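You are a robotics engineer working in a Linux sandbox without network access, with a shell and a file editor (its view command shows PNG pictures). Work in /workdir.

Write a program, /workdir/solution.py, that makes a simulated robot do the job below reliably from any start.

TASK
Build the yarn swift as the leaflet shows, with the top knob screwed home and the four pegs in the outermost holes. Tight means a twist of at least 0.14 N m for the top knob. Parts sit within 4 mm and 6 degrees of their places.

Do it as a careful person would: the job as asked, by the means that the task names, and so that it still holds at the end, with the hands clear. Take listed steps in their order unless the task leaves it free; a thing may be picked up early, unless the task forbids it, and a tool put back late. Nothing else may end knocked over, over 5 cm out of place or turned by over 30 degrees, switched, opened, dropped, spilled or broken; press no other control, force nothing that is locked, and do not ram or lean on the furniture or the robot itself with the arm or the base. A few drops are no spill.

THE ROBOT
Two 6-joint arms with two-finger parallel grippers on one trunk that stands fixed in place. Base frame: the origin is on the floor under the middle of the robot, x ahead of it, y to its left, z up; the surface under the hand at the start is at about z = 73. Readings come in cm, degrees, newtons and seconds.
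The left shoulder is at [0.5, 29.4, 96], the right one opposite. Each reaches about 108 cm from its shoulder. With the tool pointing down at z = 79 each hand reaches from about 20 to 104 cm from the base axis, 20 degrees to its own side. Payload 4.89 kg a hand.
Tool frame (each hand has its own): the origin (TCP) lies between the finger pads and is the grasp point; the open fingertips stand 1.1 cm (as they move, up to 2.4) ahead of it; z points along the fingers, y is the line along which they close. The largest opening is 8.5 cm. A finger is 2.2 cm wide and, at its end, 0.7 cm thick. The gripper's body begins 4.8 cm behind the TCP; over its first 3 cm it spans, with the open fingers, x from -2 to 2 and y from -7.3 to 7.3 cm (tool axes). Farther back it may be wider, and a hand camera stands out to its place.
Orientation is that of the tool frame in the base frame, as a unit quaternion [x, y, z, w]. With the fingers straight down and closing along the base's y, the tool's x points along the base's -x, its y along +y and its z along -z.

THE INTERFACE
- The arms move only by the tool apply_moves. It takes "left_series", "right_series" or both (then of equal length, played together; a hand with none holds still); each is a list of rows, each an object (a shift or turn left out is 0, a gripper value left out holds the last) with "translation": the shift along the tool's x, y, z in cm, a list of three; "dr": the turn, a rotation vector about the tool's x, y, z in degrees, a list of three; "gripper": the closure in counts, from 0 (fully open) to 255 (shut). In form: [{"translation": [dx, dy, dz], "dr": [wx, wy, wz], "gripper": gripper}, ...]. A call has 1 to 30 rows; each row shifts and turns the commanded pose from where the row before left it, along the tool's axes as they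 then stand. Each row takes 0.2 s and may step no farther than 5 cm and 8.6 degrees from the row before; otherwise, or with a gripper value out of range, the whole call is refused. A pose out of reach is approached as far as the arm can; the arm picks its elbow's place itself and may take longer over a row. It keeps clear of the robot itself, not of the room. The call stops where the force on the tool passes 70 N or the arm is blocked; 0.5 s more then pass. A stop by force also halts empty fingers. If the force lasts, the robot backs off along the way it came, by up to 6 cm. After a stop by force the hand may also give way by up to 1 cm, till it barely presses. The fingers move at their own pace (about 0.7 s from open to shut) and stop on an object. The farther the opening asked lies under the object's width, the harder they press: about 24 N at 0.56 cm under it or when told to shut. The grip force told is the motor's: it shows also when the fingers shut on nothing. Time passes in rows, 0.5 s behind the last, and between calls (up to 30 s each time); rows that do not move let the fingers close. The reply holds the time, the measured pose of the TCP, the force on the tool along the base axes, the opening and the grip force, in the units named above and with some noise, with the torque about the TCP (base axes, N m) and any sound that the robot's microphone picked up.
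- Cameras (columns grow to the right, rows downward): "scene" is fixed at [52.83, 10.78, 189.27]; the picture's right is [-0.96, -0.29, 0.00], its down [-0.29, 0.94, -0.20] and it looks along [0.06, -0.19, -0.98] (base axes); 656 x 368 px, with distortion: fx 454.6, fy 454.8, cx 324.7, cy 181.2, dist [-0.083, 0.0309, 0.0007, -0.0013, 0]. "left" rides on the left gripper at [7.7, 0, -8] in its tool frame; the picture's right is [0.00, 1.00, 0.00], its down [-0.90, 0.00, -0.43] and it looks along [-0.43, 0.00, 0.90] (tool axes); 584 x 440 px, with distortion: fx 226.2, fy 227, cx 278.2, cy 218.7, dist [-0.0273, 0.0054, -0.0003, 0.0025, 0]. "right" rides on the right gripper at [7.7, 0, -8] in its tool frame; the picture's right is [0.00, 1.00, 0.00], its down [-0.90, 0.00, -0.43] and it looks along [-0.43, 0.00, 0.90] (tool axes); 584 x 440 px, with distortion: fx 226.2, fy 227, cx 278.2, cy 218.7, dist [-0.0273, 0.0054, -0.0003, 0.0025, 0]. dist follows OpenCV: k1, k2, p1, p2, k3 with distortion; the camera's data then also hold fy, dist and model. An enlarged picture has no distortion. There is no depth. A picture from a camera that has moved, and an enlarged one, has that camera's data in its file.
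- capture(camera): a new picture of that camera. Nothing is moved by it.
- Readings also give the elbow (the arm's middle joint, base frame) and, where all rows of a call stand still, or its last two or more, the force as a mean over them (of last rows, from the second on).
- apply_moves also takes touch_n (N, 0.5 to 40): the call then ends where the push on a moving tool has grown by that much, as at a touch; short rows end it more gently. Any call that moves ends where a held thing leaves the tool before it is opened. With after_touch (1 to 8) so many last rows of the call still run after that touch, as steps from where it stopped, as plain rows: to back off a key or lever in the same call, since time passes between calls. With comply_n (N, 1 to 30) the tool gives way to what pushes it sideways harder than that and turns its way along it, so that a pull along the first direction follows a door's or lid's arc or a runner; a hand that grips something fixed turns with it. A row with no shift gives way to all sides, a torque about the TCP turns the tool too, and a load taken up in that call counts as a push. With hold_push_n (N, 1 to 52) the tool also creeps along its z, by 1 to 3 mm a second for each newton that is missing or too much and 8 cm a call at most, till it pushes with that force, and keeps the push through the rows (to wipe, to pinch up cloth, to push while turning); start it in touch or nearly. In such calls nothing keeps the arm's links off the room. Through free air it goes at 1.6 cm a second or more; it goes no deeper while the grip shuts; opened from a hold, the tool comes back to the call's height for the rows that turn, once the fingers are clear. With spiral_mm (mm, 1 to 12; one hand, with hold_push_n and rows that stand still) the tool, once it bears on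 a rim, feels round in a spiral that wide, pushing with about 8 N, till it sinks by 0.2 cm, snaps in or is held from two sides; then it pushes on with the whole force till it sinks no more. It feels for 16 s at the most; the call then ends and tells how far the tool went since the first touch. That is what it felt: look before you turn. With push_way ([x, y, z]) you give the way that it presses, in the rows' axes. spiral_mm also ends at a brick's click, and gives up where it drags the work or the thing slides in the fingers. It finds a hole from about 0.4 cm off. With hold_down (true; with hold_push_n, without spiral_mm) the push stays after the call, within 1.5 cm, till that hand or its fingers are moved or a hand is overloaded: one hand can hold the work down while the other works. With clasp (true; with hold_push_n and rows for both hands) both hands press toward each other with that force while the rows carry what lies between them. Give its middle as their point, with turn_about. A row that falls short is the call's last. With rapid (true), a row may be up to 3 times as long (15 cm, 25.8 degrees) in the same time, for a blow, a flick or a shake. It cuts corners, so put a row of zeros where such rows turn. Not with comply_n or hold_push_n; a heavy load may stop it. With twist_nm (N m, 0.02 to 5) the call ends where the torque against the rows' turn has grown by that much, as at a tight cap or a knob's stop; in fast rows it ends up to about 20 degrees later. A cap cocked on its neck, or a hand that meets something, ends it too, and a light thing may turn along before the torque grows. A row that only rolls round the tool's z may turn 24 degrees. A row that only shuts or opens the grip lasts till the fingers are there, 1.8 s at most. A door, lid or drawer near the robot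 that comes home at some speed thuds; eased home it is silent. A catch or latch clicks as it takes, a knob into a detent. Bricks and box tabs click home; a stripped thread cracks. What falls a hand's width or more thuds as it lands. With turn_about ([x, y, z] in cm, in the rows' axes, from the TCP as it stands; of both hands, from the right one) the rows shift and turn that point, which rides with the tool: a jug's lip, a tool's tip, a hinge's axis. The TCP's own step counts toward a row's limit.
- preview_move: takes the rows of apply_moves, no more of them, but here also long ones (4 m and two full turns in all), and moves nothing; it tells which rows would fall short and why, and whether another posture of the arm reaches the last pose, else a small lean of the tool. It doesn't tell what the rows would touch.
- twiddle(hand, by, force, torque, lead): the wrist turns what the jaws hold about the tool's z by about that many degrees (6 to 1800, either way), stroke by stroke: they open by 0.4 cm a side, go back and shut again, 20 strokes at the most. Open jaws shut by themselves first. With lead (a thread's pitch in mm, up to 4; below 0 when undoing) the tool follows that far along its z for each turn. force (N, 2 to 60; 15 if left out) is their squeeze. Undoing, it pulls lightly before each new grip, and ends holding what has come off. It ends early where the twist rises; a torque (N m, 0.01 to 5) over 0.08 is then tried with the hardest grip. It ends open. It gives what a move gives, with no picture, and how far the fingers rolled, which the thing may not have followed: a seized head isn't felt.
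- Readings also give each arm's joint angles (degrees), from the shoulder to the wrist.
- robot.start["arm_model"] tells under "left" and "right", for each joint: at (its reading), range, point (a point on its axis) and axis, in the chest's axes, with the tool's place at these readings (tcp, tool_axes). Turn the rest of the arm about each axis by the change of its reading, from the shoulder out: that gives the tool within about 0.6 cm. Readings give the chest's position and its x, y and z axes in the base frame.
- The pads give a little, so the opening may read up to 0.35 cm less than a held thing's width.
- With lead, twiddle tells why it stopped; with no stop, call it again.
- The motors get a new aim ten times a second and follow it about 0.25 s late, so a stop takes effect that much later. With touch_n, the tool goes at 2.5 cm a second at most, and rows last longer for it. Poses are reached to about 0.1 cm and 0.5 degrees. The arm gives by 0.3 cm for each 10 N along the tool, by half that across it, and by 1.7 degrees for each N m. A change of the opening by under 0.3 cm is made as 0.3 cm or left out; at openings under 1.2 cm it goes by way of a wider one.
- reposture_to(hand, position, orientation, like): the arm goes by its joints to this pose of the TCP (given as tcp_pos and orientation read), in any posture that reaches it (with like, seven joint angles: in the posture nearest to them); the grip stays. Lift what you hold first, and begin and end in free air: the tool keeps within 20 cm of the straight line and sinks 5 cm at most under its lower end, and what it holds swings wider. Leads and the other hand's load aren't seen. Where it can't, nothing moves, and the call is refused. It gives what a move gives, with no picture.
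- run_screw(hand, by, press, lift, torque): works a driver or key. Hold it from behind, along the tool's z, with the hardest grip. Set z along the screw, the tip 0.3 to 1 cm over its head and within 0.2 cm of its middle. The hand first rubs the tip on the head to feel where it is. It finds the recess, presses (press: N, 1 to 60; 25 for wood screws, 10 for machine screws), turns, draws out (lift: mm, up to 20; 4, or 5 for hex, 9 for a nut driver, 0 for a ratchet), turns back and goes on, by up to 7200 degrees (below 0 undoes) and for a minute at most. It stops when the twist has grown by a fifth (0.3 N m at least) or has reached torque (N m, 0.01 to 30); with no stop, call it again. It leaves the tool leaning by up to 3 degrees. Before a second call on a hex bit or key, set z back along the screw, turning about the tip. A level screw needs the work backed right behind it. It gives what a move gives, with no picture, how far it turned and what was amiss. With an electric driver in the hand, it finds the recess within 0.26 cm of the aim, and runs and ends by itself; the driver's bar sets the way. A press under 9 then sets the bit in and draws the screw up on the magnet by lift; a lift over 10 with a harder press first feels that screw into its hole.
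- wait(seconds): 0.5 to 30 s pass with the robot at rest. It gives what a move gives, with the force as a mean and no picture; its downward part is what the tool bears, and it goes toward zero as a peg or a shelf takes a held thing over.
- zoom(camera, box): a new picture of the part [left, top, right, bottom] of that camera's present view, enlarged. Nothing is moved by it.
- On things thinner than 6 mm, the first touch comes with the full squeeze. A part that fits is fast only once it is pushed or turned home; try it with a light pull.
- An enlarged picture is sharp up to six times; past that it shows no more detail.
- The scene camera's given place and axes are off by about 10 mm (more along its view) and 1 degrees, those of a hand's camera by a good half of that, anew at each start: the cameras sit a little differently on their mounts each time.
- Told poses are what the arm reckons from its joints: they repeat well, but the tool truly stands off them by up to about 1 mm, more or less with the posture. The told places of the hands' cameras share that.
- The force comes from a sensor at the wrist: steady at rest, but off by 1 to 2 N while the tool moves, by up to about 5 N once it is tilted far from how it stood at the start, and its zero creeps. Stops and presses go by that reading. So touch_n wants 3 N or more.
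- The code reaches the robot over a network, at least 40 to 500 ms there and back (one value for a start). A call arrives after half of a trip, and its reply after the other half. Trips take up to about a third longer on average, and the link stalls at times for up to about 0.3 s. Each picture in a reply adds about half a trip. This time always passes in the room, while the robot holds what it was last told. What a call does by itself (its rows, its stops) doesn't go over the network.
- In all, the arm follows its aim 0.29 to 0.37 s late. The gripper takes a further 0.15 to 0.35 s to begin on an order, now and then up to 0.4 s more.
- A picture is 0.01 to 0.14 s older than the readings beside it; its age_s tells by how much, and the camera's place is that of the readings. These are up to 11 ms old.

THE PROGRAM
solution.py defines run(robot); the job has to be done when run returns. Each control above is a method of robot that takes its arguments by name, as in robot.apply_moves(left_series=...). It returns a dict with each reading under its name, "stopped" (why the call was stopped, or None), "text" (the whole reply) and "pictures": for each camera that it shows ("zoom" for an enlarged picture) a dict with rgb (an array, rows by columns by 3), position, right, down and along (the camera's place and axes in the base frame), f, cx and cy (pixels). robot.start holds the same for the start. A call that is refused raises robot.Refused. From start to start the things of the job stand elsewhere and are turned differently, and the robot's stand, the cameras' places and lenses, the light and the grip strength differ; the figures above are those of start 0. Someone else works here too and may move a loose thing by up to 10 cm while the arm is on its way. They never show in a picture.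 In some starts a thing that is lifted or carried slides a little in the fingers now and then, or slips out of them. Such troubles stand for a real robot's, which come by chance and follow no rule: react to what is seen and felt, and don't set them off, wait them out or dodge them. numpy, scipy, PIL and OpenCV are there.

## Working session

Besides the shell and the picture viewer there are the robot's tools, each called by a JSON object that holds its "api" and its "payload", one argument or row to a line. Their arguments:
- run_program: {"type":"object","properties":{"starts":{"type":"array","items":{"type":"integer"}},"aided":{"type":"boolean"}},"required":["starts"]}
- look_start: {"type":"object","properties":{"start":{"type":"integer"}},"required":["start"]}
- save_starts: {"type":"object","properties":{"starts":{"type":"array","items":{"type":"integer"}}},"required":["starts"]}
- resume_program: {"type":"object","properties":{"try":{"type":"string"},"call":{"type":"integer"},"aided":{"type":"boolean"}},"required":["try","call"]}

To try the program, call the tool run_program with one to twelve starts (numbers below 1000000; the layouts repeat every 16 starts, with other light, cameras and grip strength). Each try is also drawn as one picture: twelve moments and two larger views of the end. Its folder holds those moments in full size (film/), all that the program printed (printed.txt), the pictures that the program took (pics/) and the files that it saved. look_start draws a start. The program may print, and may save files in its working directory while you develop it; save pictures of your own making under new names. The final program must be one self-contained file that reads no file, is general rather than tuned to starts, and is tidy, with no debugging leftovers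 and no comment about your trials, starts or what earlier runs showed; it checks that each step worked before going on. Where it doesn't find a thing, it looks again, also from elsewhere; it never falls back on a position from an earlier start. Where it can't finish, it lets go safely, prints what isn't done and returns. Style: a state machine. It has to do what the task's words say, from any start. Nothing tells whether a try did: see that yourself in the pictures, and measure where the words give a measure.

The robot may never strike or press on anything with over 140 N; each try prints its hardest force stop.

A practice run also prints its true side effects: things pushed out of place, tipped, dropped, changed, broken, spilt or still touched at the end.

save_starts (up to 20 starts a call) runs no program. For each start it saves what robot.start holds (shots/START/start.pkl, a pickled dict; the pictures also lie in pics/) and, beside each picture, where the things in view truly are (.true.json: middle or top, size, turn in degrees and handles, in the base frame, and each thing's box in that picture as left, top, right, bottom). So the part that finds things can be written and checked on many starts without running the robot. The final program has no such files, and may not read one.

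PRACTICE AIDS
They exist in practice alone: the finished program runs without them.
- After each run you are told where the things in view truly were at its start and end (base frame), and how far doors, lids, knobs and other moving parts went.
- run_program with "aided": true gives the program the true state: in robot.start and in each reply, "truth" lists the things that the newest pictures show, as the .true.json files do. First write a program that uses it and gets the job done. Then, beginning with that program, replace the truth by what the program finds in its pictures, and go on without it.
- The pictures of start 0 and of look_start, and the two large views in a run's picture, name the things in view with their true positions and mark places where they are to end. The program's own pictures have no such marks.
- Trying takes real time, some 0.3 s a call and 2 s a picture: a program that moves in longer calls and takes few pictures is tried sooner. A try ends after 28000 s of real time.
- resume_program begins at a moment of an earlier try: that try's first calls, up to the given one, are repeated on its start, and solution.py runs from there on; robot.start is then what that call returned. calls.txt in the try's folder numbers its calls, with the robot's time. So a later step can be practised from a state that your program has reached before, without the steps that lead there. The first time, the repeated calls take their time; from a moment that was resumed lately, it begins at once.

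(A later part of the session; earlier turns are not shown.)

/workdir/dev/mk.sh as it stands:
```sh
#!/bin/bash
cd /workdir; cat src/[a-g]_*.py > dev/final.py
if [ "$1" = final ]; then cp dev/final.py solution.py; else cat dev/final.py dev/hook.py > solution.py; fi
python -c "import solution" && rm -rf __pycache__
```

```bash
cd /workdir && cmp <(cat src/*.py) solution.py && echo same; ls runs/065_start243; ls runs/065_start243/pics | grep png | wc -l; cut -c1-200 runs/065_start243/calls.txt | sed -n '1,400p' | awk 'NR>60' | cut -c1-170
```

```text
same
calls.txt
film
film.png
pics
printed.txt
solution.py
104
61 155.0 s zoom
62 159.1 s apply_moves
63 159.2 s zoom
64 161.6 s apply_moves
65 161.7 s zoom
66 165.7 s apply_moves
67 165.9 s zoom
68 168.2 s apply_moves
69 168.3 s zoom
70 171.9 s apply_moves
71 172.0 s zoom
72 174.7 s apply_moves
73 174.8 s zoom
74 178.9 s apply_moves
75 178.9 s zoom
76 183.3 s apply_moves
77 183.4 s zoom
78 187.3 s apply_moves
79 187.4 s zoom
80 192.5 s apply_moves
81 192.6 s zoom
82 196.2 s apply_moves
83 196.4 s zoom
84 200.8 s apply_moves
85 205.3 s apply_moves
86 205.5 s zoom
87 209.5 s apply_moves
88 209.6 s zoom
89 213.1 s apply_moves
90 213.2 s zoom
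91 222.8 s apply_moves
92 222.9 s zoom
93 227.0 s apply_moves
94 227.1 s zoom
95 236.9 s apply_moves
96 237.0 s zoom
97 240.6 s apply_moves
98 240.7 s zoom
99 244.7 s apply_moves
100 244.9 s zoom
101 249.9 s apply_moves
102 250.0 s zoom
103 252.5 s apply_moves
104 252.7 s zoom
105 257.1 s apply_moves
106 257.2 s zoom
107 259.6 s apply_moves
108 261.6 s apply_moves
109 266.6 s apply_moves
110 268.0 s apply_moves
111 269.4 s apply_moves
112 270.8 s apply_moves
113 272.1 s apply_moves
114 272.3 s zoom
115 273.8 s apply_moves
116 275.2 s apply_moves
117 276.6 s apply_moves
118 278.8 s apply_moves
119 280.1 s apply_moves
120 282.8 s apply_moves
121 284.2 s apply_moves
122 286.2 s apply_moves
123 287.5 s apply_moves
124 289.3 s apply_moves
125 291.3 s apply_moves
126 293.9 s apply_moves
127 294.0 s zoom
128 298.5 s apply_moves
129 298.6 s zoom
130 302.2 s apply_moves
131 302.4 s zoom
132 306.8 s apply_moves
133 306.9 s zoom
134 308.4 s apply_moves
135 310.8 s apply_moves
136 315.3 s apply_moves
137 316.7 s apply_moves
138 318.1 s apply_moves
139 319.5 s apply_moves
140 320.9 s apply_moves
141 321.0 s zoom
142 323.0 s apply_moves
143 324.5 s apply_moves
144 325.9 s apply_moves
145 327.2 s apply_moves
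146 329.4 s apply_moves
147 330.8 s apply_moves
148 332.2 s apply_moves
149 333.5 s apply_moves
150 334.9 s apply_moves
151 337.6 s apply_moves
152 339.9 s apply_moves
153 340.0 s zoom
154 340.2 s zoom
155 344.1 s apply_moves
156 344.2 s zoom
157 344.4 s zoom
158 344.9 s zoom
159 345.0 s zoom
160 347.1 s apply_moves
161 347.2 s zoom
162 347.4 s zoom
163 349.3 s apply_moves
164 351.9 s apply_moves
165 354.9 s apply_moves
166 355.0 s zoom
167 355.1 s zoom
168 359.4 s apply_moves
169 364.1 s apply_moves
170 367.3 s apply_moves
171 369.2 s apply_moves
172 371.4 s apply_moves
173 374.1 s apply_moves
174 374.2 s zoom
175 378.2 s apply_moves
176 378.3 s zoom
177 379.9 s apply_moves
178 384.5 s apply_moves
179 389.3 s apply_moves
180 390.7 s apply_moves
181 392.0 s apply_moves
182 393.4 s apply_moves
183 394.8 s apply_moves
184 394.9 s zoom
185 396.4 s apply_moves
186 397.8 s apply_moves
187 399.2 s apply_moves
188 400.6 s apply_moves
189 402.9 s apply_moves
190 404.3 s apply_moves
191 405.7 s apply_moves
192 407.1 s apply_moves
193 408.4 s apply_moves
194 410.4 s apply_moves
195 412.8 s apply_moves
196 412.9 s zoom
197 413.1 s zoom
198 416.8 s apply_moves
199 416.9 s zoom
200 417.0 s zoom
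201 418.9 s apply_moves
202 419.1 s zoom
203 419.2 s zoom
204 422.7 s apply_moves
205 422.8 s zoom
206 427.9 s apply_moves
207 428.0 s zoom
208 432.1 s apply_moves
209 432.2 s zoom
210 462.2 s apply_moves
211 462.3 s zoom
212 465.9 s apply_moves
213 466.0 s zoom
214 469.4 s apply_moves
215 476.3 s apply_moves
216 477.3 s apply_moves
217 477.4 s zoom
218 477.5 s zoom
219 477.7 s zoom
220 480.8 s apply_moves
221 480.9 s zoom
222 481.1 s zoom
223 481.3 s zoom
224 484.5 s apply_moves
225 484.6 s zoom
226 484.8 s zoom
227 484.9 s zoom
228 488.1 s apply_moves
229 488.2 s zoom
230 488.4 s zoom
231 488.5 s zoom
232 488.9 s zoom
233 489.3 s zoom
234 489.5 s zoom
235 491.5 s apply_moves
236 491.6 s zoom
237 491.8 s zoom
238 491.9 s zoom
239 498.4 s apply_moves
240 500.1 s apply_moves
241 502.3 s apply_moves
242 507.9 s apply_moves
243 514.8 s apply_moves
244 515.8 s apply_moves
```

View /workdir/runs/065_start243/film.png

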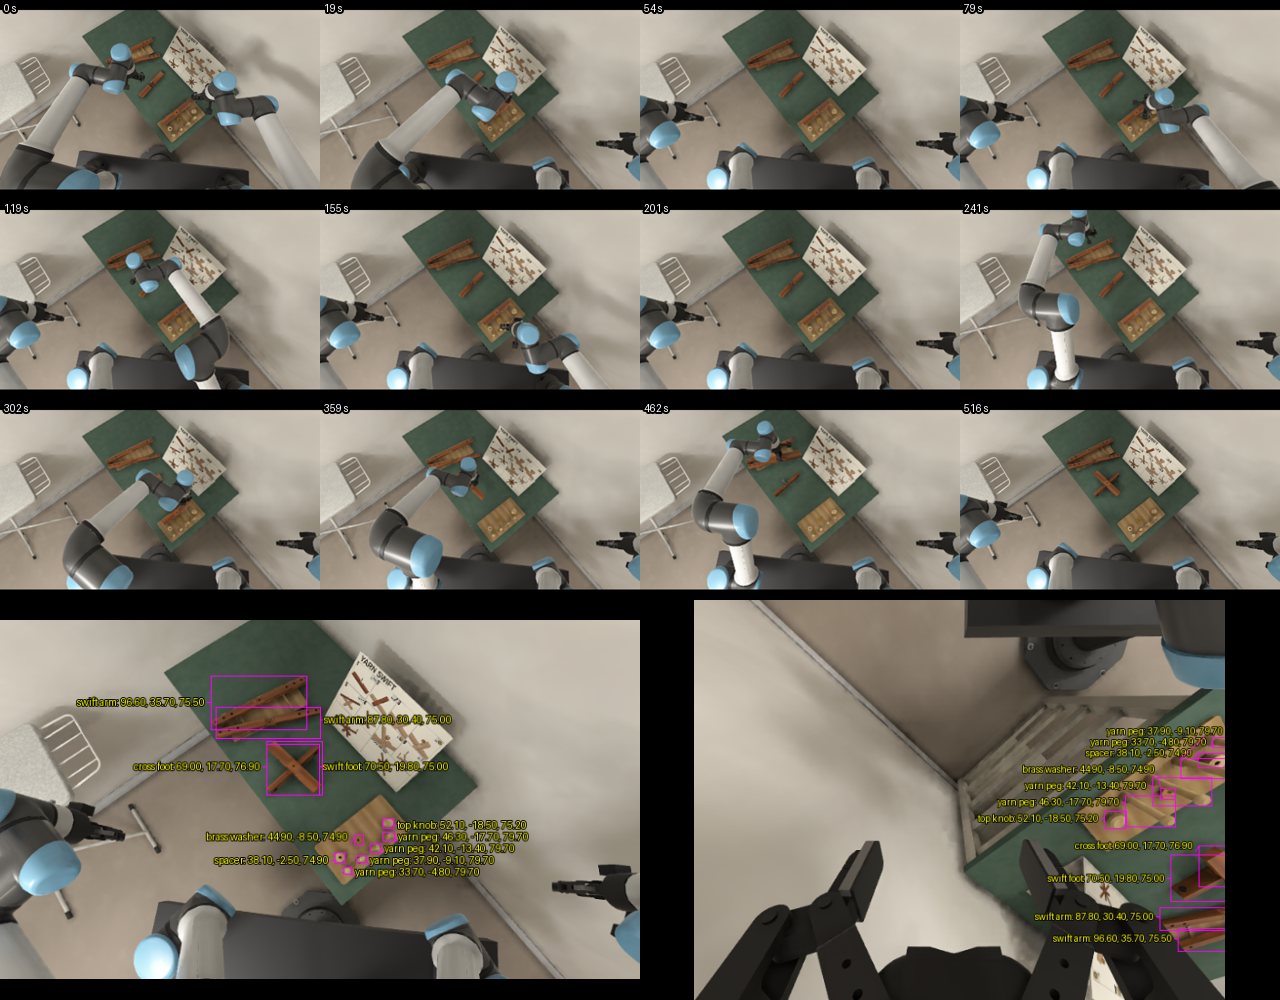

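```bash
cd /workdir && ls runs/065_start243/pics | grep png | tail -52 | tr '\n' ' '; cat dev/pm.py
```

```text
124_zoom.png 126_zoom.png 128_zoom.png 131_zoom.png 140_zoom.png 154_zoom.png 156_zoom.png 159_zoom.png 161_zoom.png 170_zoom.png 183_zoom.png 184_zoom.png 186_zoom.png 187_zoom.png 188_zoom.png 189_zoom.png 191_zoom.png 192_zoom.png 196_zoom.png 197_zoom.png 205_zoom.png 207_zoom.png 216_zoom.png 229_zoom.png 230_zoom.png 232_zoom.png 233_zoom.png 235_zoom.png 236_zoom.png 239_zoom.png 241_zoom.png 243_zoom.png 246_zoom.png 248_zoom.png 252_zoom.png 253_zoom.png 254_zoom.png 256_zoom.png 257_zoom.png 258_zoom.png 260_zoom.png 261_zoom.png 262_zoom.png 265_zoom.png 266_zoom.png 267_zoom.png 268_zoom.png 269_zoom.png 270_zoom.png 272_zoom.png 273_zoom.png 274_zoom.png import sys,glob,cv2,numpy as np
run,cols,w=sys.argv[1],int(sys.argv[2]),int(sys.argv[3])
fs={int(f.split('/')[-1].split('_')[0]):f for f in glob.glob(f'/workdir/runs/{run}/pics/*.png')}
ims=[]
for a in sys.argv[4:]:
    ks=[k for k in sorted(fs) if int(a.split('-')[0])<=k<=int(a.split('-')[1])] if '-' in a else [min(fs,key=lambda k:abs(k-int(a)))]
    for k in ks:
        im=cv2.resize(cv2.imread(fs[k]),(w,w*3//4),interpolation=cv2.INTER_AREA); cv2.putText(im,str(k),(3,14),0,.5,(0,255,255),1); ims.append(im)
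while len(ims)%cols: ims.append(0*ims[0])
cv2.imwrite('/workdir/dev/m.png',np.vstack([np.hstack(ims[i:i+cols]) for i in range(0,len(ims),cols)]))
```

```bash
cd /workdir && python dev/pm.py 065_start243 5 380 140-248
```

```text
(no output)
```

View /workdir/dev/m.png

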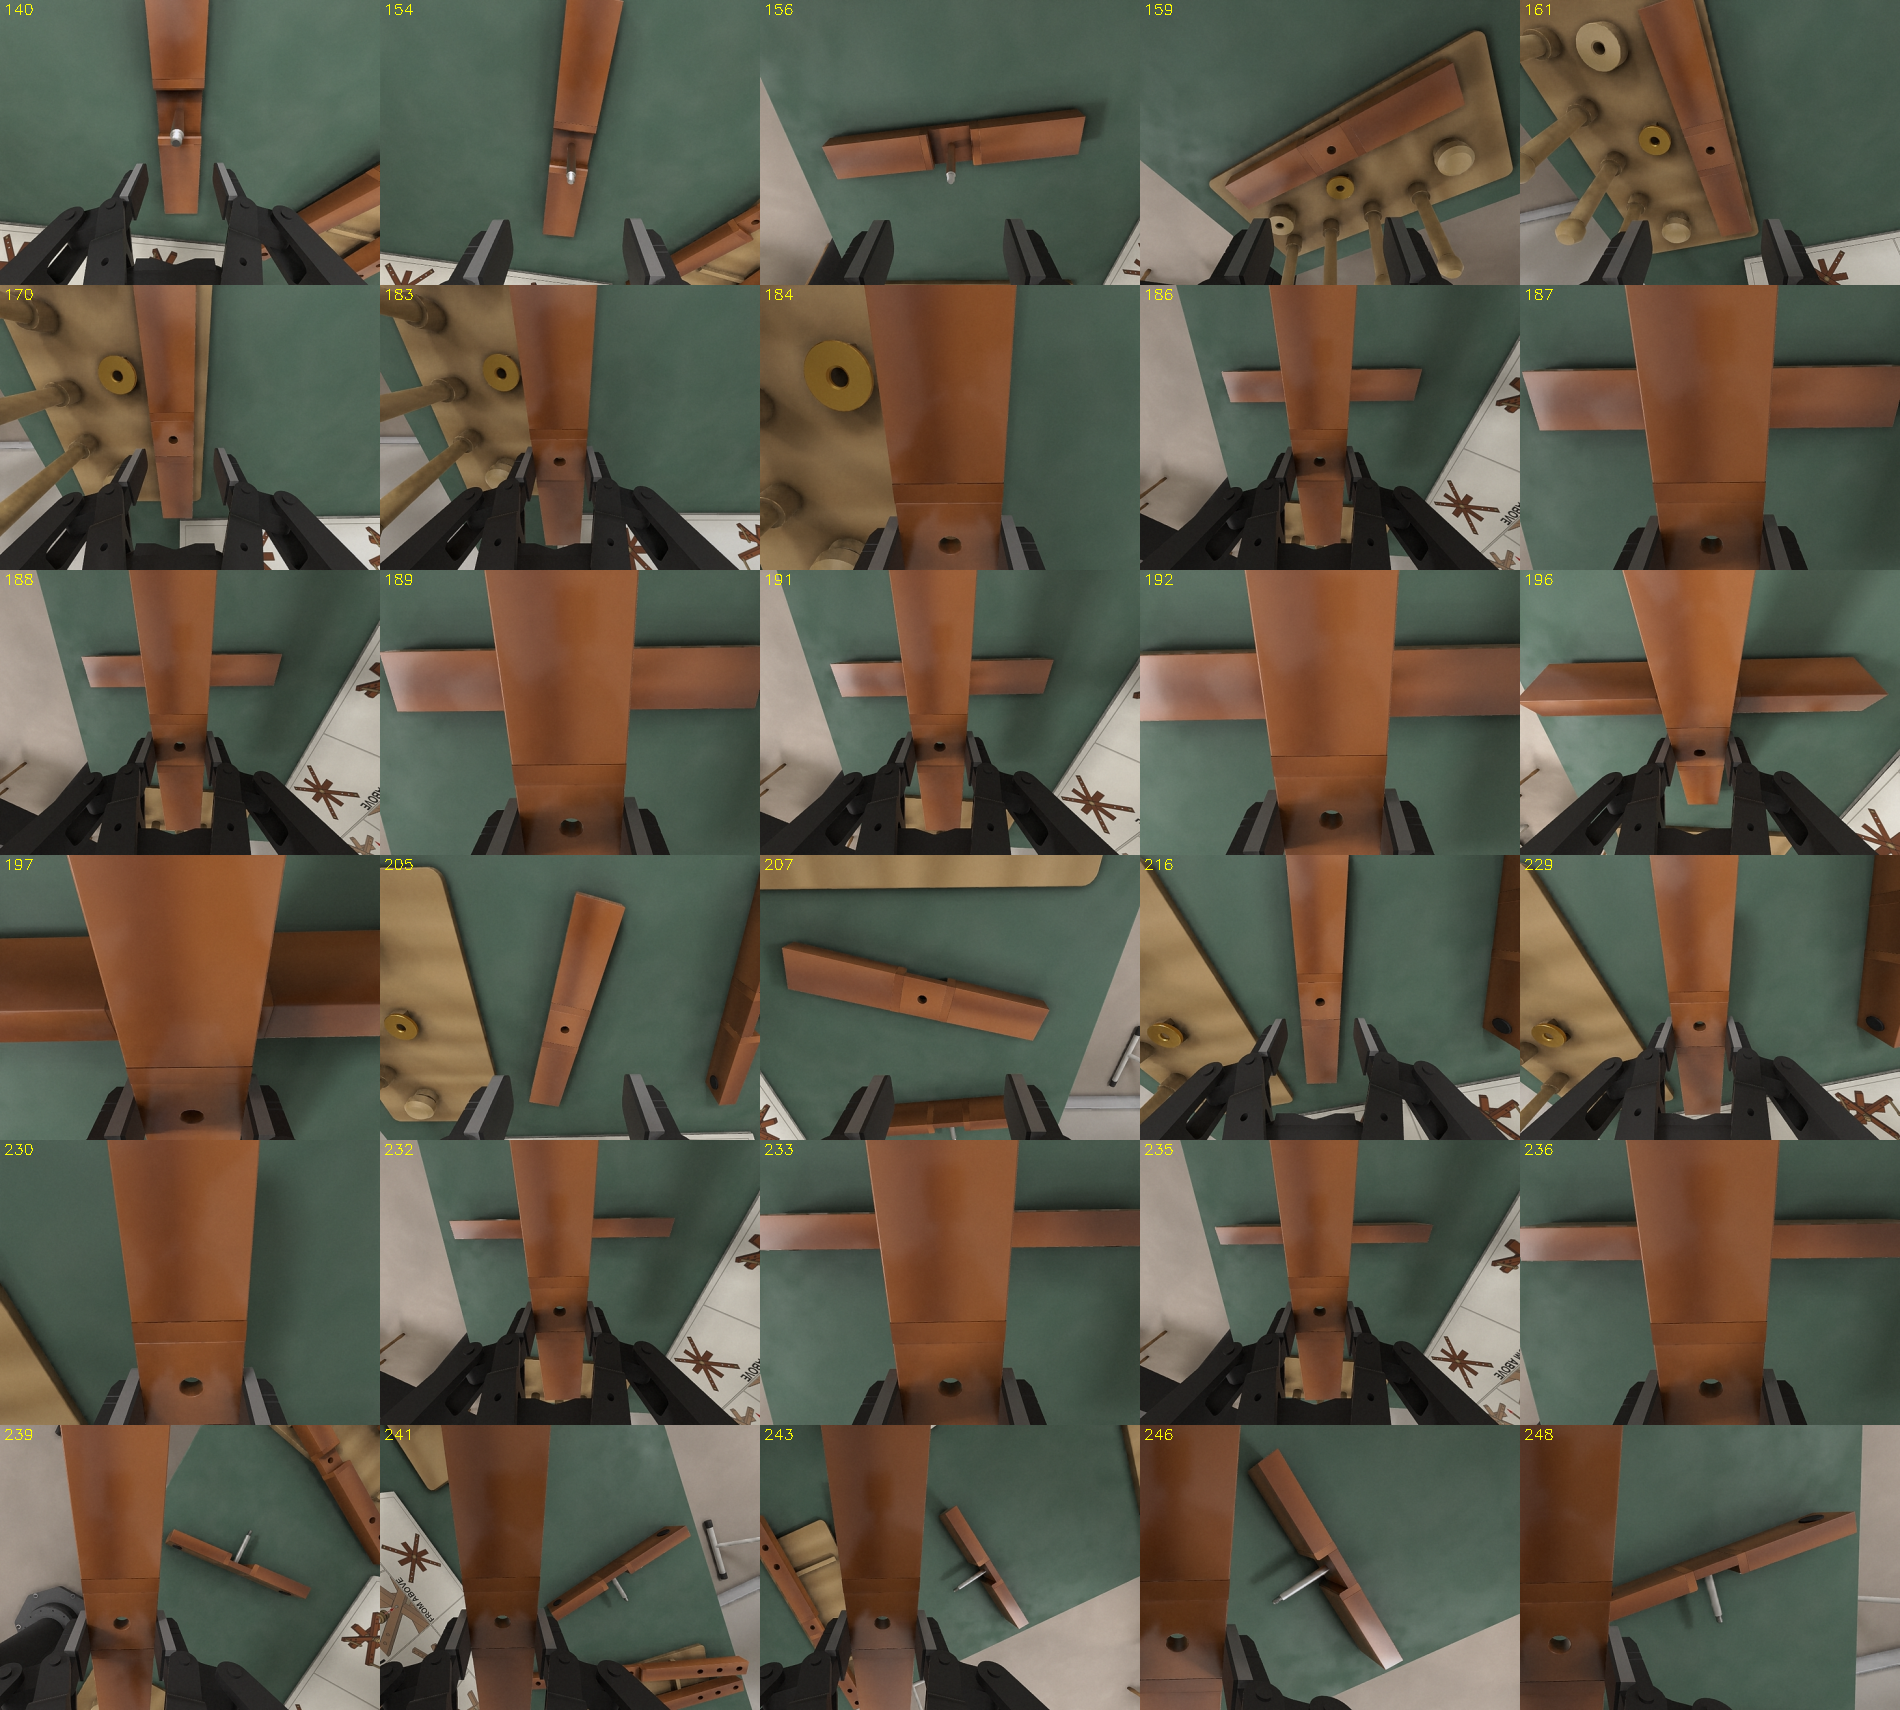

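```bash
cd /workdir && cat dev/hook.py; cat dev/mkres.py
```

```text
# ---- DEV HOOK
import pickle, time, traceback
TRACE=[]; TAP=[None]
def _pack(r):
    r=dict(r)
    if r.get('pictures'): r['pictures']={k:dict(p,rgb=cv2.imencode('.png',np.ascontiguousarray(p['rgb']))[1]) for k,p in r['pictures'].items()}
    return r
class Tap:
    def __init__(s,robot):
        s.robot=robot; s.start=robot.start; s.Refused=robot.Refused; s.log=[('start',{},_pack(robot.start))]; s.truth=robot.start.get('truth'); s.t=0
    def __getattr__(s,name):
        def call(**k):
            try: r=getattr(s.robot,name)(**k)
            except s.robot.Refused as e: s.log.append((name,k,{'refused':str(e)})); raise
            s.log.append((name,k,_pack(r))); s.t=r.get('t',s.t)
            if r.get('pictures'): s.truth=r.get('truth')
            if r.get('stopped') or 'touch_n' in k or name=='twiddle':
                h=k.get('hand') or ('left' if 'left_series' in k else 'right')
                T('   %s %s z%.2f F%s w%.2f %s'%(name[:5],h[0],r[h+'_tcp_pos'][2],r[h+'_contact_force'],r[h+'_grip_width'],(r['stopped'] or '')[:40]))
            return r
        return call
def T(x): TRACE.append('%4d %5.0f %s'%(len(TAP[0].log)-1,TAP[0].t,x))
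NAMES={FOOT:'swift foot',CROSS:'cross foot',SPACER:'spacer',WASHER:'brass washer',KNOB:'top knob',PEG:'yarn peg',LOWER_ARM:'swift arm',UPPER_ARM:'swift arm'}
def _v(a): return '['+' '.join('%.2f'%x for x in a)+']'
def _err(shape,pose):
    if pose is None: return 'None'
    c=apply(pose,UP*(3.6 if shape is FOOT else .9 if shape is CROSS else shape.height/2)); out='at %s y%.0f l%.1f'%(_v(c),heading(pose),lean(pose))
    ts=[t for t in TAP[0].truth or [] if t['name']==NAMES[shape.upright]]
    if ts:
        t=min(ts,key=lambda t:norm(c-t['centre'])); out+=' E%s tl%d'%(_v(c-t['centre']),t['tilt'])
        if isinstance(shape,Bar): out+=' dy%.1f'%wrap(heading(pose)-t['yaw'],180)
    return out
def _wrap(cls,name,after):
    f=getattr(cls,name)
    def g(s,*a,**k):
        try: r=f(s,*a,**k)
        except Setback as e: T(' ! %s: %s'%(name,e)); raise
        x=after(s,r,*a,**k)
        if x: T(x)
        return r
    setattr(cls,name,g)
for _s in State:
    if _s is not State.DONE: _wrap(Builder,_s.value,lambda s,r,_s=_s:None if _s is State.CHOOSE else '%s %s -> %s'%(_s.name,s.part.name,r.name))
_wrap(Bench,'refit',lambda s,r,part,*a,**k:'  refit %s q%.2f %s'%(part.name[:6],r.quality,_err(part.shape,part.pose)))
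_wrap(Bench,'refit_hold',lambda s,r,hand,*a,**k:'  hold %s q%.2f %s in %s'%(hand.part.name[:6],r.quality,_err(hand.part.shape,hand.part.pose),_v(hand.hold[:3,3])))
LASTTIP=['']
_wrap(Bench,'refit_hold',lambda s,r,hand,*a,**k:LASTTIP.__setitem__(0,LASTTIP[0].split('|')[-1]+'|'+_v(hand.part.offset()[:3,3])) if hand.part.shape is PEG and hand.part.base.pose is not None else None)
_wrap(Bench,'identify',lambda s,r,hand,rough,*a:'  ident %s q%.2f %s; left %d'%(NAMES[rough.shape],rough.likeness,_err(rough.shape,rough.pose),len(s.missing())))
_wrap(Bench,'calibrate',lambda s,r,hand:'  calib %s %s %s'%(hand.side,_v(hand.mount[:3,3]),_v(Rotation.from_matrix(hand.mount[:3,:3]).as_rotvec(degrees=True))))
_wrap(Bench,'take',lambda s,r,g,*a:'  took %s %s ang %s w%.2f'%(g.part.name[:6],g.hand.side,_v(tool_angles(g.hand.pose)),g.hand.reading('grip_width')))
_wrap(Bench,'inspect',lambda s,r,hand,part:(lambda r:'  offset %s %s l%.1f y%.1f %s'%(part.name[:6],_v(r[:3,3]),lean(r),heading(r),_err(part.shape,part.pose)))(part.offset()))
_wrap(Room,'meeting',lambda s,r,g:'  meet %s %s ang %s -> q%d'%(g.side,_v(r[0][:3,3]),_v(tool_angles(r[0])),r[1].quarters))
_wrap(Builder,'once_square',lambda s,r,*a:'  drift %.1f'%-s.angle)
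_wrap(Builder,'stick',lambda s,r:'  stick %s tip %s'%(r,LASTTIP[0]))
_wrap(Builder,'move_both',lambda s,r,*a:'   both F %s z %s'%(_v([h.reading('contact_force')[2] for h in s.bench.hands]),_v([h.pose[2,3] for h in s.bench.hands])))
_wrap(Builder,'plan_tighten',lambda s,r:'  tighten %s %.1f helper %.1f'%(r[0].hand.side,r[0].cost,r[1].cost))
SNAPS={}; RESUME=None
SHAPES=dict(LEAFLET=LEAFLET,ROUGH_LEAFLET=ROUGH_LEAFLET,NEAR_LEAFLET=NEAR_LEAFLET,WALL=WALL,COLLAR=COLLAR,STAND=STAND)
def snap(B):
    b=B.bench; ix=lambda p:None if p is None else b.parts.index(p)
    return dict(parts=[{k:v for k,v in vars(p).items() if k not in('shape','base','seat','entry','name')}|{'q':p.shape.quarters} for p in b.parts],site=B.chosen_site,thin=1,
      hands=[(h.mount,h.calibrated,ix(h.part),h.hold) for h in b.hands],fixtures=[([k for k,v in SHAPES.items() if v is sh][0],P) for sh,P in b.fixtures],
      table=b.table,area=b.area,bare=b.bare,hand=B.hand and b.hands.index(B.hand),readings={k:v for k,v in b.link.readings.items() if k not in('pictures','text','truth','arm_model')},
      lens={k:(dict(p,rgb=None),p['rgb'].shape) for k,p in b.link.robot.start['pictures'].items()})
def restore(B,S):
    b=B.bench
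    for p,d in zip(b.parts,S['parts']): vars(p).update(d); p.shape=rolled(p.shape,d.get('q',0))
    for p in b.parts[:2]*(not S.get('thin')):
        for k in ('pose','last_pose'):
            if getattr(p,k) is not None: setattr(p,k,shift(z=.2)@getattr(p,k))
    B.chosen_site=S.get('site',b.foot.pose if b.foot.placed else None)
    for h,(m,c,i,hold) in zip(b.hands,S['hands']): h.mount,h.calibrated,h.part,h.hold=m,c,None if i is None else b.parts[i],hold
    b.fixtures=[(SHAPES[k],P) for k,P in S['fixtures']]; b.table,b.bare,b.area,b.searches=S['table'],S['bare'],S.get('area',cv2.dilate(S['table'].astype(np.uint8),np.ones((15,15),np.uint8))>0),1; B.hand=None if S['hand'] is None else b.hands[S['hand']]
    B.survey=lambda: State.CHOOSE
    if globals().get('SEATYAW'): b.arm.seat=b.arm.seat@turn('z',SEATYAW)
    if globals().get('PREP'): b.link.call('wait',seconds=.5); exec(PREP,globals(),dict(b=b,B=B))
    if globals().get('LOSE'): b.parts[LOSE].lose()
_choose=Builder.choose
def _snapping(s):
    SNAPS[len(TAP[0].log)-1]=pickle.dumps(snap(s))
    u=globals().get('UNTIL')
    if u and all(p.placed and (p.fast or p.shape is not KNOB or u==6) for p in s.bench.parts[:u+1]): return State.DONE
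    return _choose(s)
Builder.choose=_snapping
def run(robot):
    tap=TAP[0]=Tap(robot); t0=time.process_time(); S=RESUME and pickle.loads(RESUME)
    if S: tap.start=dict(S['readings'],pictures={k:dict(p,rgb=np.zeros(sh,np.uint8)) for k,(p,sh) in S['lens'].items()}); tap.log[0]=('resume',S,_pack(tap.start))
    B=TAP[1:]=[Builder(tap)]; B[0].PATIENCE=globals().get('PAT',B[0].PATIENCE)
    if S: restore(B[0],S)
    try: B[0].run()
    except Exception as e:
        if type(e).__name__!='EndOfLog': print(traceback.format_exc()[-700:]); T(traceback.format_exc())
    finally:
        print('t %.0f calls %d cpu %.0f'%(tap.t,len(tap.log),time.process_time()-t0))
        if type(robot).__name__!='Replay':
            open('trace.txt','w').write('\n'.join(TRACE)+'\n'); pickle.dump(SNAPS,open('snaps.pkl','wb'))
            for i in range(0,len(tap.log),125): pickle.dump(tap.log[i:i+125],open('log%02d.pkl'%(i//125),'wb'))
_say=print
def print(*a):
    T('> '+str(a[0]))
    if not str(a[0]).startswith(('The ','Both')) or 'built' in a[0]: _say(*a)
_wrap(Room,'dragging',lambda s,r,p:'  dragging %s at %s ang %s stroke %s'%(r[0].hand.side,_v(r[0].tool[:3,3]),_v(tool_angles(r[0].tool)),_v(r[1])))

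def _leaf(s,r):
    P=s.fixtures[0][1]; ts=[t for t in TAP[0].truth or [] if t['name']=='leaflet']
    e=ts and [inv(level((*ts[0]['centre'][:2],73.5),ts[0]['yaw'])@shift(y=-9.62))@P]
    return '  leaflet berth %.1f at %s y%.1f %s'%(s.fixtures[0][0].berth,_v(apply(P,(0,9.62,0))),heading(P),e and 'E%s %.1f'%(_v(e[0][:3,3]),heading(e[0])))
_wrap(Bench,'measure_leaflet',_leaf)
import sys,pickle,zlib,base64,subprocess
run=sys.argv[1]; S=pickle.load(open(f'/workdir/runs/{run}/snaps.pkl','rb')); call=max(k for k in S if k<=int(sys.argv[2])); tr=open(f'/workdir/runs/{run}/trace.txt').read().split('\n'); n=max(int(l.split()[0]) for l in tr if l[:4].strip().isdigit()); print('call',call+len(open(f'/workdir/runs/{run}/calls.txt').readlines())-n)
subprocess.run('/workdir/dev/mk.sh')
open('/workdir/solution.py','a').write('\nimport zlib,base64\nRESUME=zlib.decompress(base64.b64decode(%r))\n'%base64.b64encode(zlib.compress(S[call]))+'\n'.join(sys.argv[3:])+'\n')
```

```bash
cd /workdir && wc src/*.py && sed -n 1,330p src/f_look.py
```

```text
   111    408   3204 src/a_head.py
   311   1898  14688 src/b_shapes.py
   354   2145  17277 src/c_vision.py
   226   1038   9194 src/d_hand.py
   592   3668  29277 src/e_plan.py
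   397   2467  22066 src/f_look.py
   501   2200  21478 src/g_build.py
  2492  13824 117184 total
# ---------------------------------------------------------------- looking and handling

SIGHT, SIGHT_PAST_PART = unit(np.array([(-0.3, 0.0, 0.95), (-0.36, 0.55, 0.93)]))
KIN = (FEET, ARMS, (SPACER, KNOB), (WASHER,), (PEG,))


def frame_size(shape):
    """The cm that a picture of a shape has to take in to each side of its middle."""
    return max(shape.radius, shape.height / 2) * 0.9 + 3


class Bench(Room):
    """Finds and measures the parts with the cameras, and takes hold of them."""

    def __init__(self, robot):
        super().__init__(robot)
        self.overview, self.searches = [], 0

    def view(self, hand, point, half):
        picture = self.link.zoom(hand.side, hand.box_around(point, half))
        return View(picture, hand.mount, [solid for each in self.hands for solid in each.solids()])

    def tour(self, hand, point, distance, slants):
        """Brings the camera to look at a point from each slant in turn, from different sides."""
        self.make_way(hand)
        yaws, pitches = lattice(np.arange(0, 360, 15), np.arange(-40, 61, 10)).T
        tools = tool_pose(np.zeros((len(yaws), 3)), yaws, pitches)
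        rays = tools[:, :3, :3] @ (SIGHT_PAST_PART if hand.part else SIGHT)
        tools[:, :3, 3] = point - distance * rays - tools[:, :3, :3] @ CAMERA[:3, 3]
        low = np.minimum(*[lowest(solid, tools) for solid in gripper(hand.opening)])
        if hand.part:
            low = np.minimum(low, lowest(hand.part.shape, tools @ hand.hold))
        tools[:, :3, 3] -= rays * (np.maximum(AIR - low, 0) / -rays[:, 2])[:, None]
        slack = self.slack(hand, tools, hand.opening, self.things(hand.part), self.other(hand).pose)
        costs = self.strain(hand, tools) / 2 + self.random.uniform(0, 0.3, len(tools))
        costs[slack < 2] = np.inf
        sights = point - np.multiply.outer(np.arange(2, 24), rays)
        for shape, pose in self.things() + self.other(hand).solids():
            if shape.distance(apply(inv(pose), point)) > 1:
                costs += 1.5 * (shape.distance(apply(inv(pose), sights)) < 0.5).any(0)
        rolls = hand.posture(tools).roll
        for wanted in slants:
            turning = np.abs(rolls - hand.posture(hand.pose[None]).roll) / 150
            total = costs + turning + ((np.degrees(np.arccos(-rays[:, 2])) - wanted) / 10) ** 2
            order = [index for index in np.argsort(total)[:60] if total[index] < np.inf]
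            for detours, index in [*product([(0,)], order[:20]), *product([(15, 30)], order)]:
                path = self.route(hand, tools[index], detours)
                if path is not None:
                    break
            else:
                raise Setback(f"the {hand.side} camera can't get a view")
            hand.follow(path)
            apart = np.degrees(np.arccos(np.clip(rays @ rays[index], -1, 1)))
            costs += (np.maximum(36 - apart, 0) / 8) ** 2
            yield

    def look(self, hand, point, halves, distance=26, slants=(32, 32)):
        return [self.view(hand, point, half)
                for _ in self.tour(hand, point, distance, slants) for half in halves]

    def look_at(self, hand, shape, pose):
        half = frame_size(shape)
        return self.look(hand, apply(pose, shape.height / 2 * UP), [half], max(26, 1.4 * half))

    def take_overview(self):
        self.overview += [View(self.link.zoom("scene"))]
        self.overview += [View(self.link.zoom(hand.side), hand.mount) for hand in self.hands]

    def map_room(self):
        """Finds the table, the leaflet on it and the wall behind it in the overview.

        table is what is surely table top; area also takes in the corners that things may hide.
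        """
        green = np.any([view.has("green", CELLS) for view in self.overview], 0).astype(np.uint8)
        green = cv2.morphologyEx(green, cv2.MORPH_OPEN, np.ones((5, 5), np.uint8))
        joined = cv2.dilate(green, np.ones((15, 15), np.uint8))
        count, labels, stats, _ = cv2.connectedComponentsWithStats(joined)
        if count < 2:
            raise Setback("the table is not to be seen")
        cells = cv2.findNonZero(green * (labels == 1 + np.argmax(stats[1:, cv2.CC_STAT_AREA])))
        self.table = cv2.fillConvexPoly(0 * green, cv2.convexHull(cells), 1) > 0
        outline = cv2.minAreaRect(cells)
        self.area = cv2.fillConvexPoly(0 * green, cv2.boxPoints(outline).astype(np.int32), 1) > 0
        leaflet = find_leaflet(self.overview, CELLS[::2, ::2][self.table[::2, ::2]])
        back = heading(leaflet) + 90
        back += wrap(-outline[2] - back, 90)
        wall = turn("z", back) @ shift(x=apply(turn("z", -back), CELLS[self.table])[:, 0].max())
        self.fixtures = [(ROUGH_LEAFLET, leaflet), (WALL, wall)]

    def measure_leaflet(self):
        """Improves on the overview's rough place of the leaflet."""
        rough = self.fixtures[0][1]
        rough = level((*rough[:2, 3], TABLE + LEAFLET.sill), heading(rough))
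        spot = apply(rough, (0, -6, 0))
        views = self.look(self.nearest_hand(spot), spot, [34], 42, (30, 35, 35))
        moves = lattice(*[np.arange(-7, 7.1, 0.5)] * 2, np.arange(-6, 7, 1.5))
        guess = likeliest(LEAFLET, rough @ level(moves * [1, 1, 0], moves[:, 2]), views, 0.4)
        result = fit(LEAFLET, guess, views, spread=FLAT, reach=0.6)
        if result.quality > GOOD:
            self.fixtures[0] = LEAFLET, levelled(result.pose)

    def map_stand(self):
        """Notes the two blocks that the washer rests on; they are in line with the row of pegs."""
        upright = [part for part in self.loose() if lean(part.pose) < 15]
        pegs = np.array([part.pose[:2, 3] for part in upright if part.shape is PEG])
        for part in upright:
            if part.shape is WASHER and not part.lies_flat and len(pegs) > 1:
                row = np.linalg.svd(pegs - pegs.mean(0))[2][0]
                self.fixtures.append((STAND, level(part.pose[:3, 3], bearing(row) + 90)))

    def map_bare_table(self, hand):
        """Notes where the table is free of everything but the foot."""
        views = self.look(hand, self.foot.middle, [60], 40, (18, 18))
        covered = np.all([view.has("red", CELLS, True) | view.has("pale", CELLS, True) for view in views], 0)
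        own = FOOT.distance(apply(inv(self.foot.pose), CELLS + UP)) < 1.5
        self.bare = (self.inside(self.table, CELLS) > 2) & (own | ~covered)
        self.bare &= LEAFLET.distance(apply(inv(self.fixtures[0][1]), CELLS + UP)) > 2

    def patches(self, colour):
        """The middles of patches of a colour in the overview that no known part accounts for."""
        cells = CELLS[self.area] + 1.5 * UP
        shown = [cells[view.has(colour, cells)] for view in self.overview]
        cells = np.unique(np.vstack([points[~view.hides(points, self.fixtures[:1])]
                                     for view, points in zip(self.overview, shown)]), axis=0)
        while True:
            for shape, pose in self.things():
                cells = cells[shape.distance(apply(inv(pose), cells)) > 3.5]
            if len(cells) < 3:
                return
            groups = KDTree(cells).query_ball_point(cells, 14)
            middle = cells[max(groups, key=len)].mean(0)
            cells = cells[norm(cells - middle, axis=1) > 16]
            yield middle

    def circle_foot(self, hand, spot):
        """Fits one of the two feet near a spot, and the camera's mount, to views from all round."""
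        views = self.look(hand, spot, [24], 38, [18])
        result = best_fit(home_in(shape, guess, views) for shape in FEET
                          for guess in likely_poses(shape, views, spots_around(spot, 16, 0.8), 3))
        if result.likeness < 0.45:
            return []
        middle = apply(result.pose, UP)
        for _ in self.tour(hand, middle, 27, (25, 30, 30, 5, 40)):
            views.append(self.view(hand, apply(result.pose, UP), 14))
            result = best_fit(fit_mount(Fit(shape, result.pose, result.mount), views) for shape in FEET)
        return [result] + [fit_mount(Fit(shape, guess), views) for shape in FEET
                           for guess in likely_poses(shape, views, spots_around(middle, 4, 0.8), 1)]

    def calibrate(self, hand):
        """Learns how the hand's camera truly sits."""
        best = best_fit([])
        for spot in sorted(list(self.patches("red"))[:5], key=hand.span):
            if best.quality < 0.63:
                best = best_fit([best, *self.circle_foot(hand, spot)])
        if best.quality < 0.55:
            raise Setback(f"the {hand.side} camera could not be calibrated")
        hand.mount, hand.calibrated = hand.mount @ best.mount, True

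    def places_to_look(self):
        """Where the missing parts were last, where their colours show, and then the whole table."""
        for part in self.missing():
            if part.pose is None and part.last_pose is not None:
                yield part.last_pose[:3, 3] * [1, 1, 0] + (TABLE + 1.5) * UP
        if any(part.last_pose is not None for part in self.missing()):
            for hand in self.hands:
                self.park(hand)
            self.overview = []
            self.take_overview()
        for colour in ("brass", "red", "pale"):
            for spot in self.patches(colour):
                if not any(part.shape.colour == colour for part in self.missing()):
                    break
                yield spot
        sweep = CELLS[::28, ::28][self.area[::28, ::28]] + 1.5 * UP
        yield from (spot for spot in sweep if min(hand.span(spot) for hand in self.hands) < 100)

    def search(self):
        """Looks for the missing parts until all are found or no place is left."""
        self.searches += 1
        if self.foot.pose is None and self.riders(self.foot):
            self.find_swift()
        for spot in self.places_to_look() if self.missing() else ():
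            hand = min(self.hands, key=lambda each: each.span(spot) - 40 * bool(each.part))
            try:
                views = self.look(hand, spot, [25], 38, (20, 30, 30))
                for upset, shape in product((False, True), (*FEET, *ARMS, WASHER, PEG, SPACER, KNOB)):
                    if self.missing(shape) and (not upset or self.may_be_upset(shape)):
                        self.find(hand, shape, spot, views, upset)
            except Setback as setback:
                print(f"While searching: {setback}.")
            if not self.missing():
                return

    def may_be_upset(self, shape):
        """Small parts may lie anyhow from the start; long ones only once they have been disturbed."""
        return shape.extent < 5 or self.searches > 1

    def plausible(self, find, views):
        """Whether a missing part could rest so: in a free place, on the table or on something.

        A bar that would lie mostly hidden is only a likeness of what hides it.
        """
        shape, pose, things = find.shape, find.pose, self.things()
        height = lowest(shape, pose) - TABLE
        hidden = np.mean([view.hides(apply(pose, shape.probes), things) for view in views])
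        return (self.missing(shape) and self.vacant(shape, pose) and height > -0.6
                and (height < 2.2 or separation(shape, pose[None], things)[0] < 0.5)
                and (hidden < 0.7 or not isinstance(shape, Bar)))

    def find(self, hand, shape, spot, views, upset):
        """Takes a close look at whatever resembles a shape in views of the table around a spot."""
        spots = spots_around(spot, 24, 1.6 * shape.blur, SURFACES + (SWIFT_TOPS if upset else []))
        spots = spots[self.inside(self.area, spots) > -4]
        spots = spots[(self.clearance(spots + max(shape.height / 2, 0.6) * UP) > 0.4)
                      & ((spots[:, 2] <= SURFACES[-1]) | (self.clearance(spots) < 0.4))]
        guesses = likely_poses(shape, views, spots, len(self.missing(shape)) + 5, upset)
        finds = [home_in(shape, guess, views, self.things()) for guess in guesses]
        enough = 0.3 if upset and shape.extent > 5 else 0.36
        for rough in sorted(finds, key=lambda each: -each.likeness):
            if rough.likeness > enough and self.plausible(rough, views):
                self.identify(hand, rough)

    def identify(self, hand, rough):
        """Tells from close by which part a find is, and how it lies."""
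        views, things = self.look_at(hand, rough.shape, rough.pose), self.things()
        kin = next(kin for kin in KIN if rough.shape in kin)
        fits = [home_in(shape, rough.pose, views, things) for shape in kin]
        best = best_fit(fits)
        if self.may_be_upset(rough.shape) and (best.quality < 0.68 or not self.missing(best.shape)):
            if isinstance(rough.shape, Bar):
                fits += [home_in(rough.shape, guess, views, things)
                         for guess in likely_rolls(rough.shape, best.pose, views)]
            elif rough.shape is not PEG:
                spots = spots_around(apply(rough.pose, rough.shape.height / 2 * UP), 1.6, 0.4,
                                     [*SURFACES, lowest(rough.shape, rough.pose)])
                fits += [home_in(shape, guess, views, things) for shape in kin
                         for guess in likely_poses(shape, views, spots, 6, upset=True, apart=False)]

        def merit(each):
            """Where two likenesses are much the same, a missing part wins, and one that is upright."""
            return each.likeness + 0.04 * bool(self.missing(each.shape)) - 0.02 * (lean(each.pose) > 45)

        best = max(fits, key=merit)
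        if not self.plausible(best, views):
            return
        part = self.missing(best.shape)[0]
        unmoved = part.last_pose is not None and gap(part.last_pose, best.pose) < 0.5
        if min(best.quality, best.likeness) > (FAIR if unmoved else GOOD):
            part.shape, pose = as_it_lies(best.shape, best.pose)
            self.put(part, pose)

    def refit(self, part, views, reach=0.5):
        """Measures a part again near where it was; it is lost if the last view doesn't bear that out."""
        shape, things = part.shape, self.things(part)
        guesses, spread = [part.pose], FREE
        if part is self.foot:
            guesses, spread = [levelled(part.pose)], FLAT
        elif part.placed and shape in ARMS:
            seated = frame((*part.pose[:2, 3], part.level_goal()[2, 3]), part.pose[:3, :3])
            rocked = likeliest(shape, levelled(seated) @ turn("y", np.arange(-4, 4.1, 0.25)), views, 0.15)
            guesses, spread = [seated, rocked, levelled(seated)], ROCKING
        result = best_fit(fit(shape, guess, views, things, spread, reach) for guess in guesses)
        if result.likeness < 0.6:
            guesses = [fit(shape, guesses[-1], views, things, spread, 1.5).pose]
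            if not part.placed:
                guesses.append(home_in(shape, result.pose, views, things).pose)
            result = best_fit([result, *(fit(shape, guess, views, things, spread) for guess in guesses)])
        latest = fit(shape, result.pose, views[-1:], things, SNUG, 0.15)
        if min(result.quality, latest.quality) < FAIR:
            (self.foot if part.placed and shape is not PEG else part).lose()
            raise Setback(f"the {part.name} is not where it was")
        self.put(part, result.pose)
        return result

    def refit_base(self, part, views):
        """Measures what a held part goes on. Along the lower arm, the foot shows best where the axle is."""
        self.refit(part.base, views)
        if part.shape is UPPER_ARM:
            lower = part.base.pose
            self.refit(self.foot, views)
            part.base.pose = lower @ shift(x=(inv(levelled(lower)) @ self.foot.pose)[0, 3])

    def inspect(self, hand, part):
        """Measures a part that should be on the swift, in or above its seat."""
        shape = part.shape
        views = self.look(hand, part.goal()[:3, 3] + shape.height / 2 * UP, (20, 7.5), 27, (40, 40))
        self.refit(part.base, views)
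        last = part.last_pose if part.pose is None else part.pose
        things, seat = self.things(part), spun_like(shape, part.goal(), last)
        result = best_fit(fit(shape, shift(z=height) @ guess, views, things, reach=0.5)
                          for guess in (last, seat) for height in ((0, 0.5, 1.0) if shape is PEG else (0,)))
        if result.quality < 0.6:
            heights, yaws = lattice(np.arange(0, part.entry, 0.25),
                                    np.arange(-90, 90) if isinstance(shape, Bar) else [0]).T
            poses = seat @ level(np.outer(heights, UP), yaws)
            guess = likeliest(shape, np.array([seat, *poses[self.vacant(shape, poses, part)]]), views, 0.15)
            result = best_fit([result, fit(shape, guess, views, things)])
        if result.quality < 0.6 and isinstance(shape, Bar):
            guess = likeliest(shape, perches(seat), views, 0.4)
            result = best_fit([result, home_in(shape, guess, views, things)])
        colour = max(view.has(shape.colour, apply(result.pose, shape.probes)).mean() for view in views)
        if result.quality < GOOD or colour < 0.5 or not self.vacant(shape, result.pose, part):
            part.lose()
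            raise Setback(f"the {part.name} is not on the swift")
        part.pose = result.pose

    def find_move(self, bars, views, reach):
        """The shift and turn that bring a pair of crossed bars to where the views show them."""
        centre = frame(bars[0].pose[:3, 3])
        shifts = frame(spots_around((0, 0), reach, 0.6, [0]))
        moves = np.vstack([shifts @ centre @ spin @ inv(centre) for spin in turn("z", np.arange(-46, 47, 2))])
        for bar in bars:
            probes = apply(moves, apply(bar.pose, bar.shape.probes))
            moves = moves[np.mean([view.has("red", probes).mean(1) for view in views], 0) > 0.4]
        if len(moves) == 0:
            self.foot.lose()
            raise Setback("the swift is not to be seen")
        scores = sum(edge_scores(bar.shape, moves @ bar.pose, view, 0.4) for bar in bars for view in views)
        return moves[np.argmax(scores)]

    def find_swift(self):
        """Finds the begun swift again after it has been shifted or its arms have turned."""
        foot, last = self.foot, self.foot.last_pose
        hand = min(self.hands, key=lambda each: each.span(last[:3, 3]) + 30 * bool(each.part))
        self.put(foot, grounded(last))
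        views = self.look(hand, last[:3, 3] + 4 * UP, [24], 40, (20, 20))
        feet = [foot] + [part for part in self.parts if part.placed and part.shape is CROSS]
        arms = [part for part in self.parts if part.placed and part.shape in ARMS]
        if arms:
            self.put(foot, self.find_move(arms, views, 15) @ foot.pose)
```

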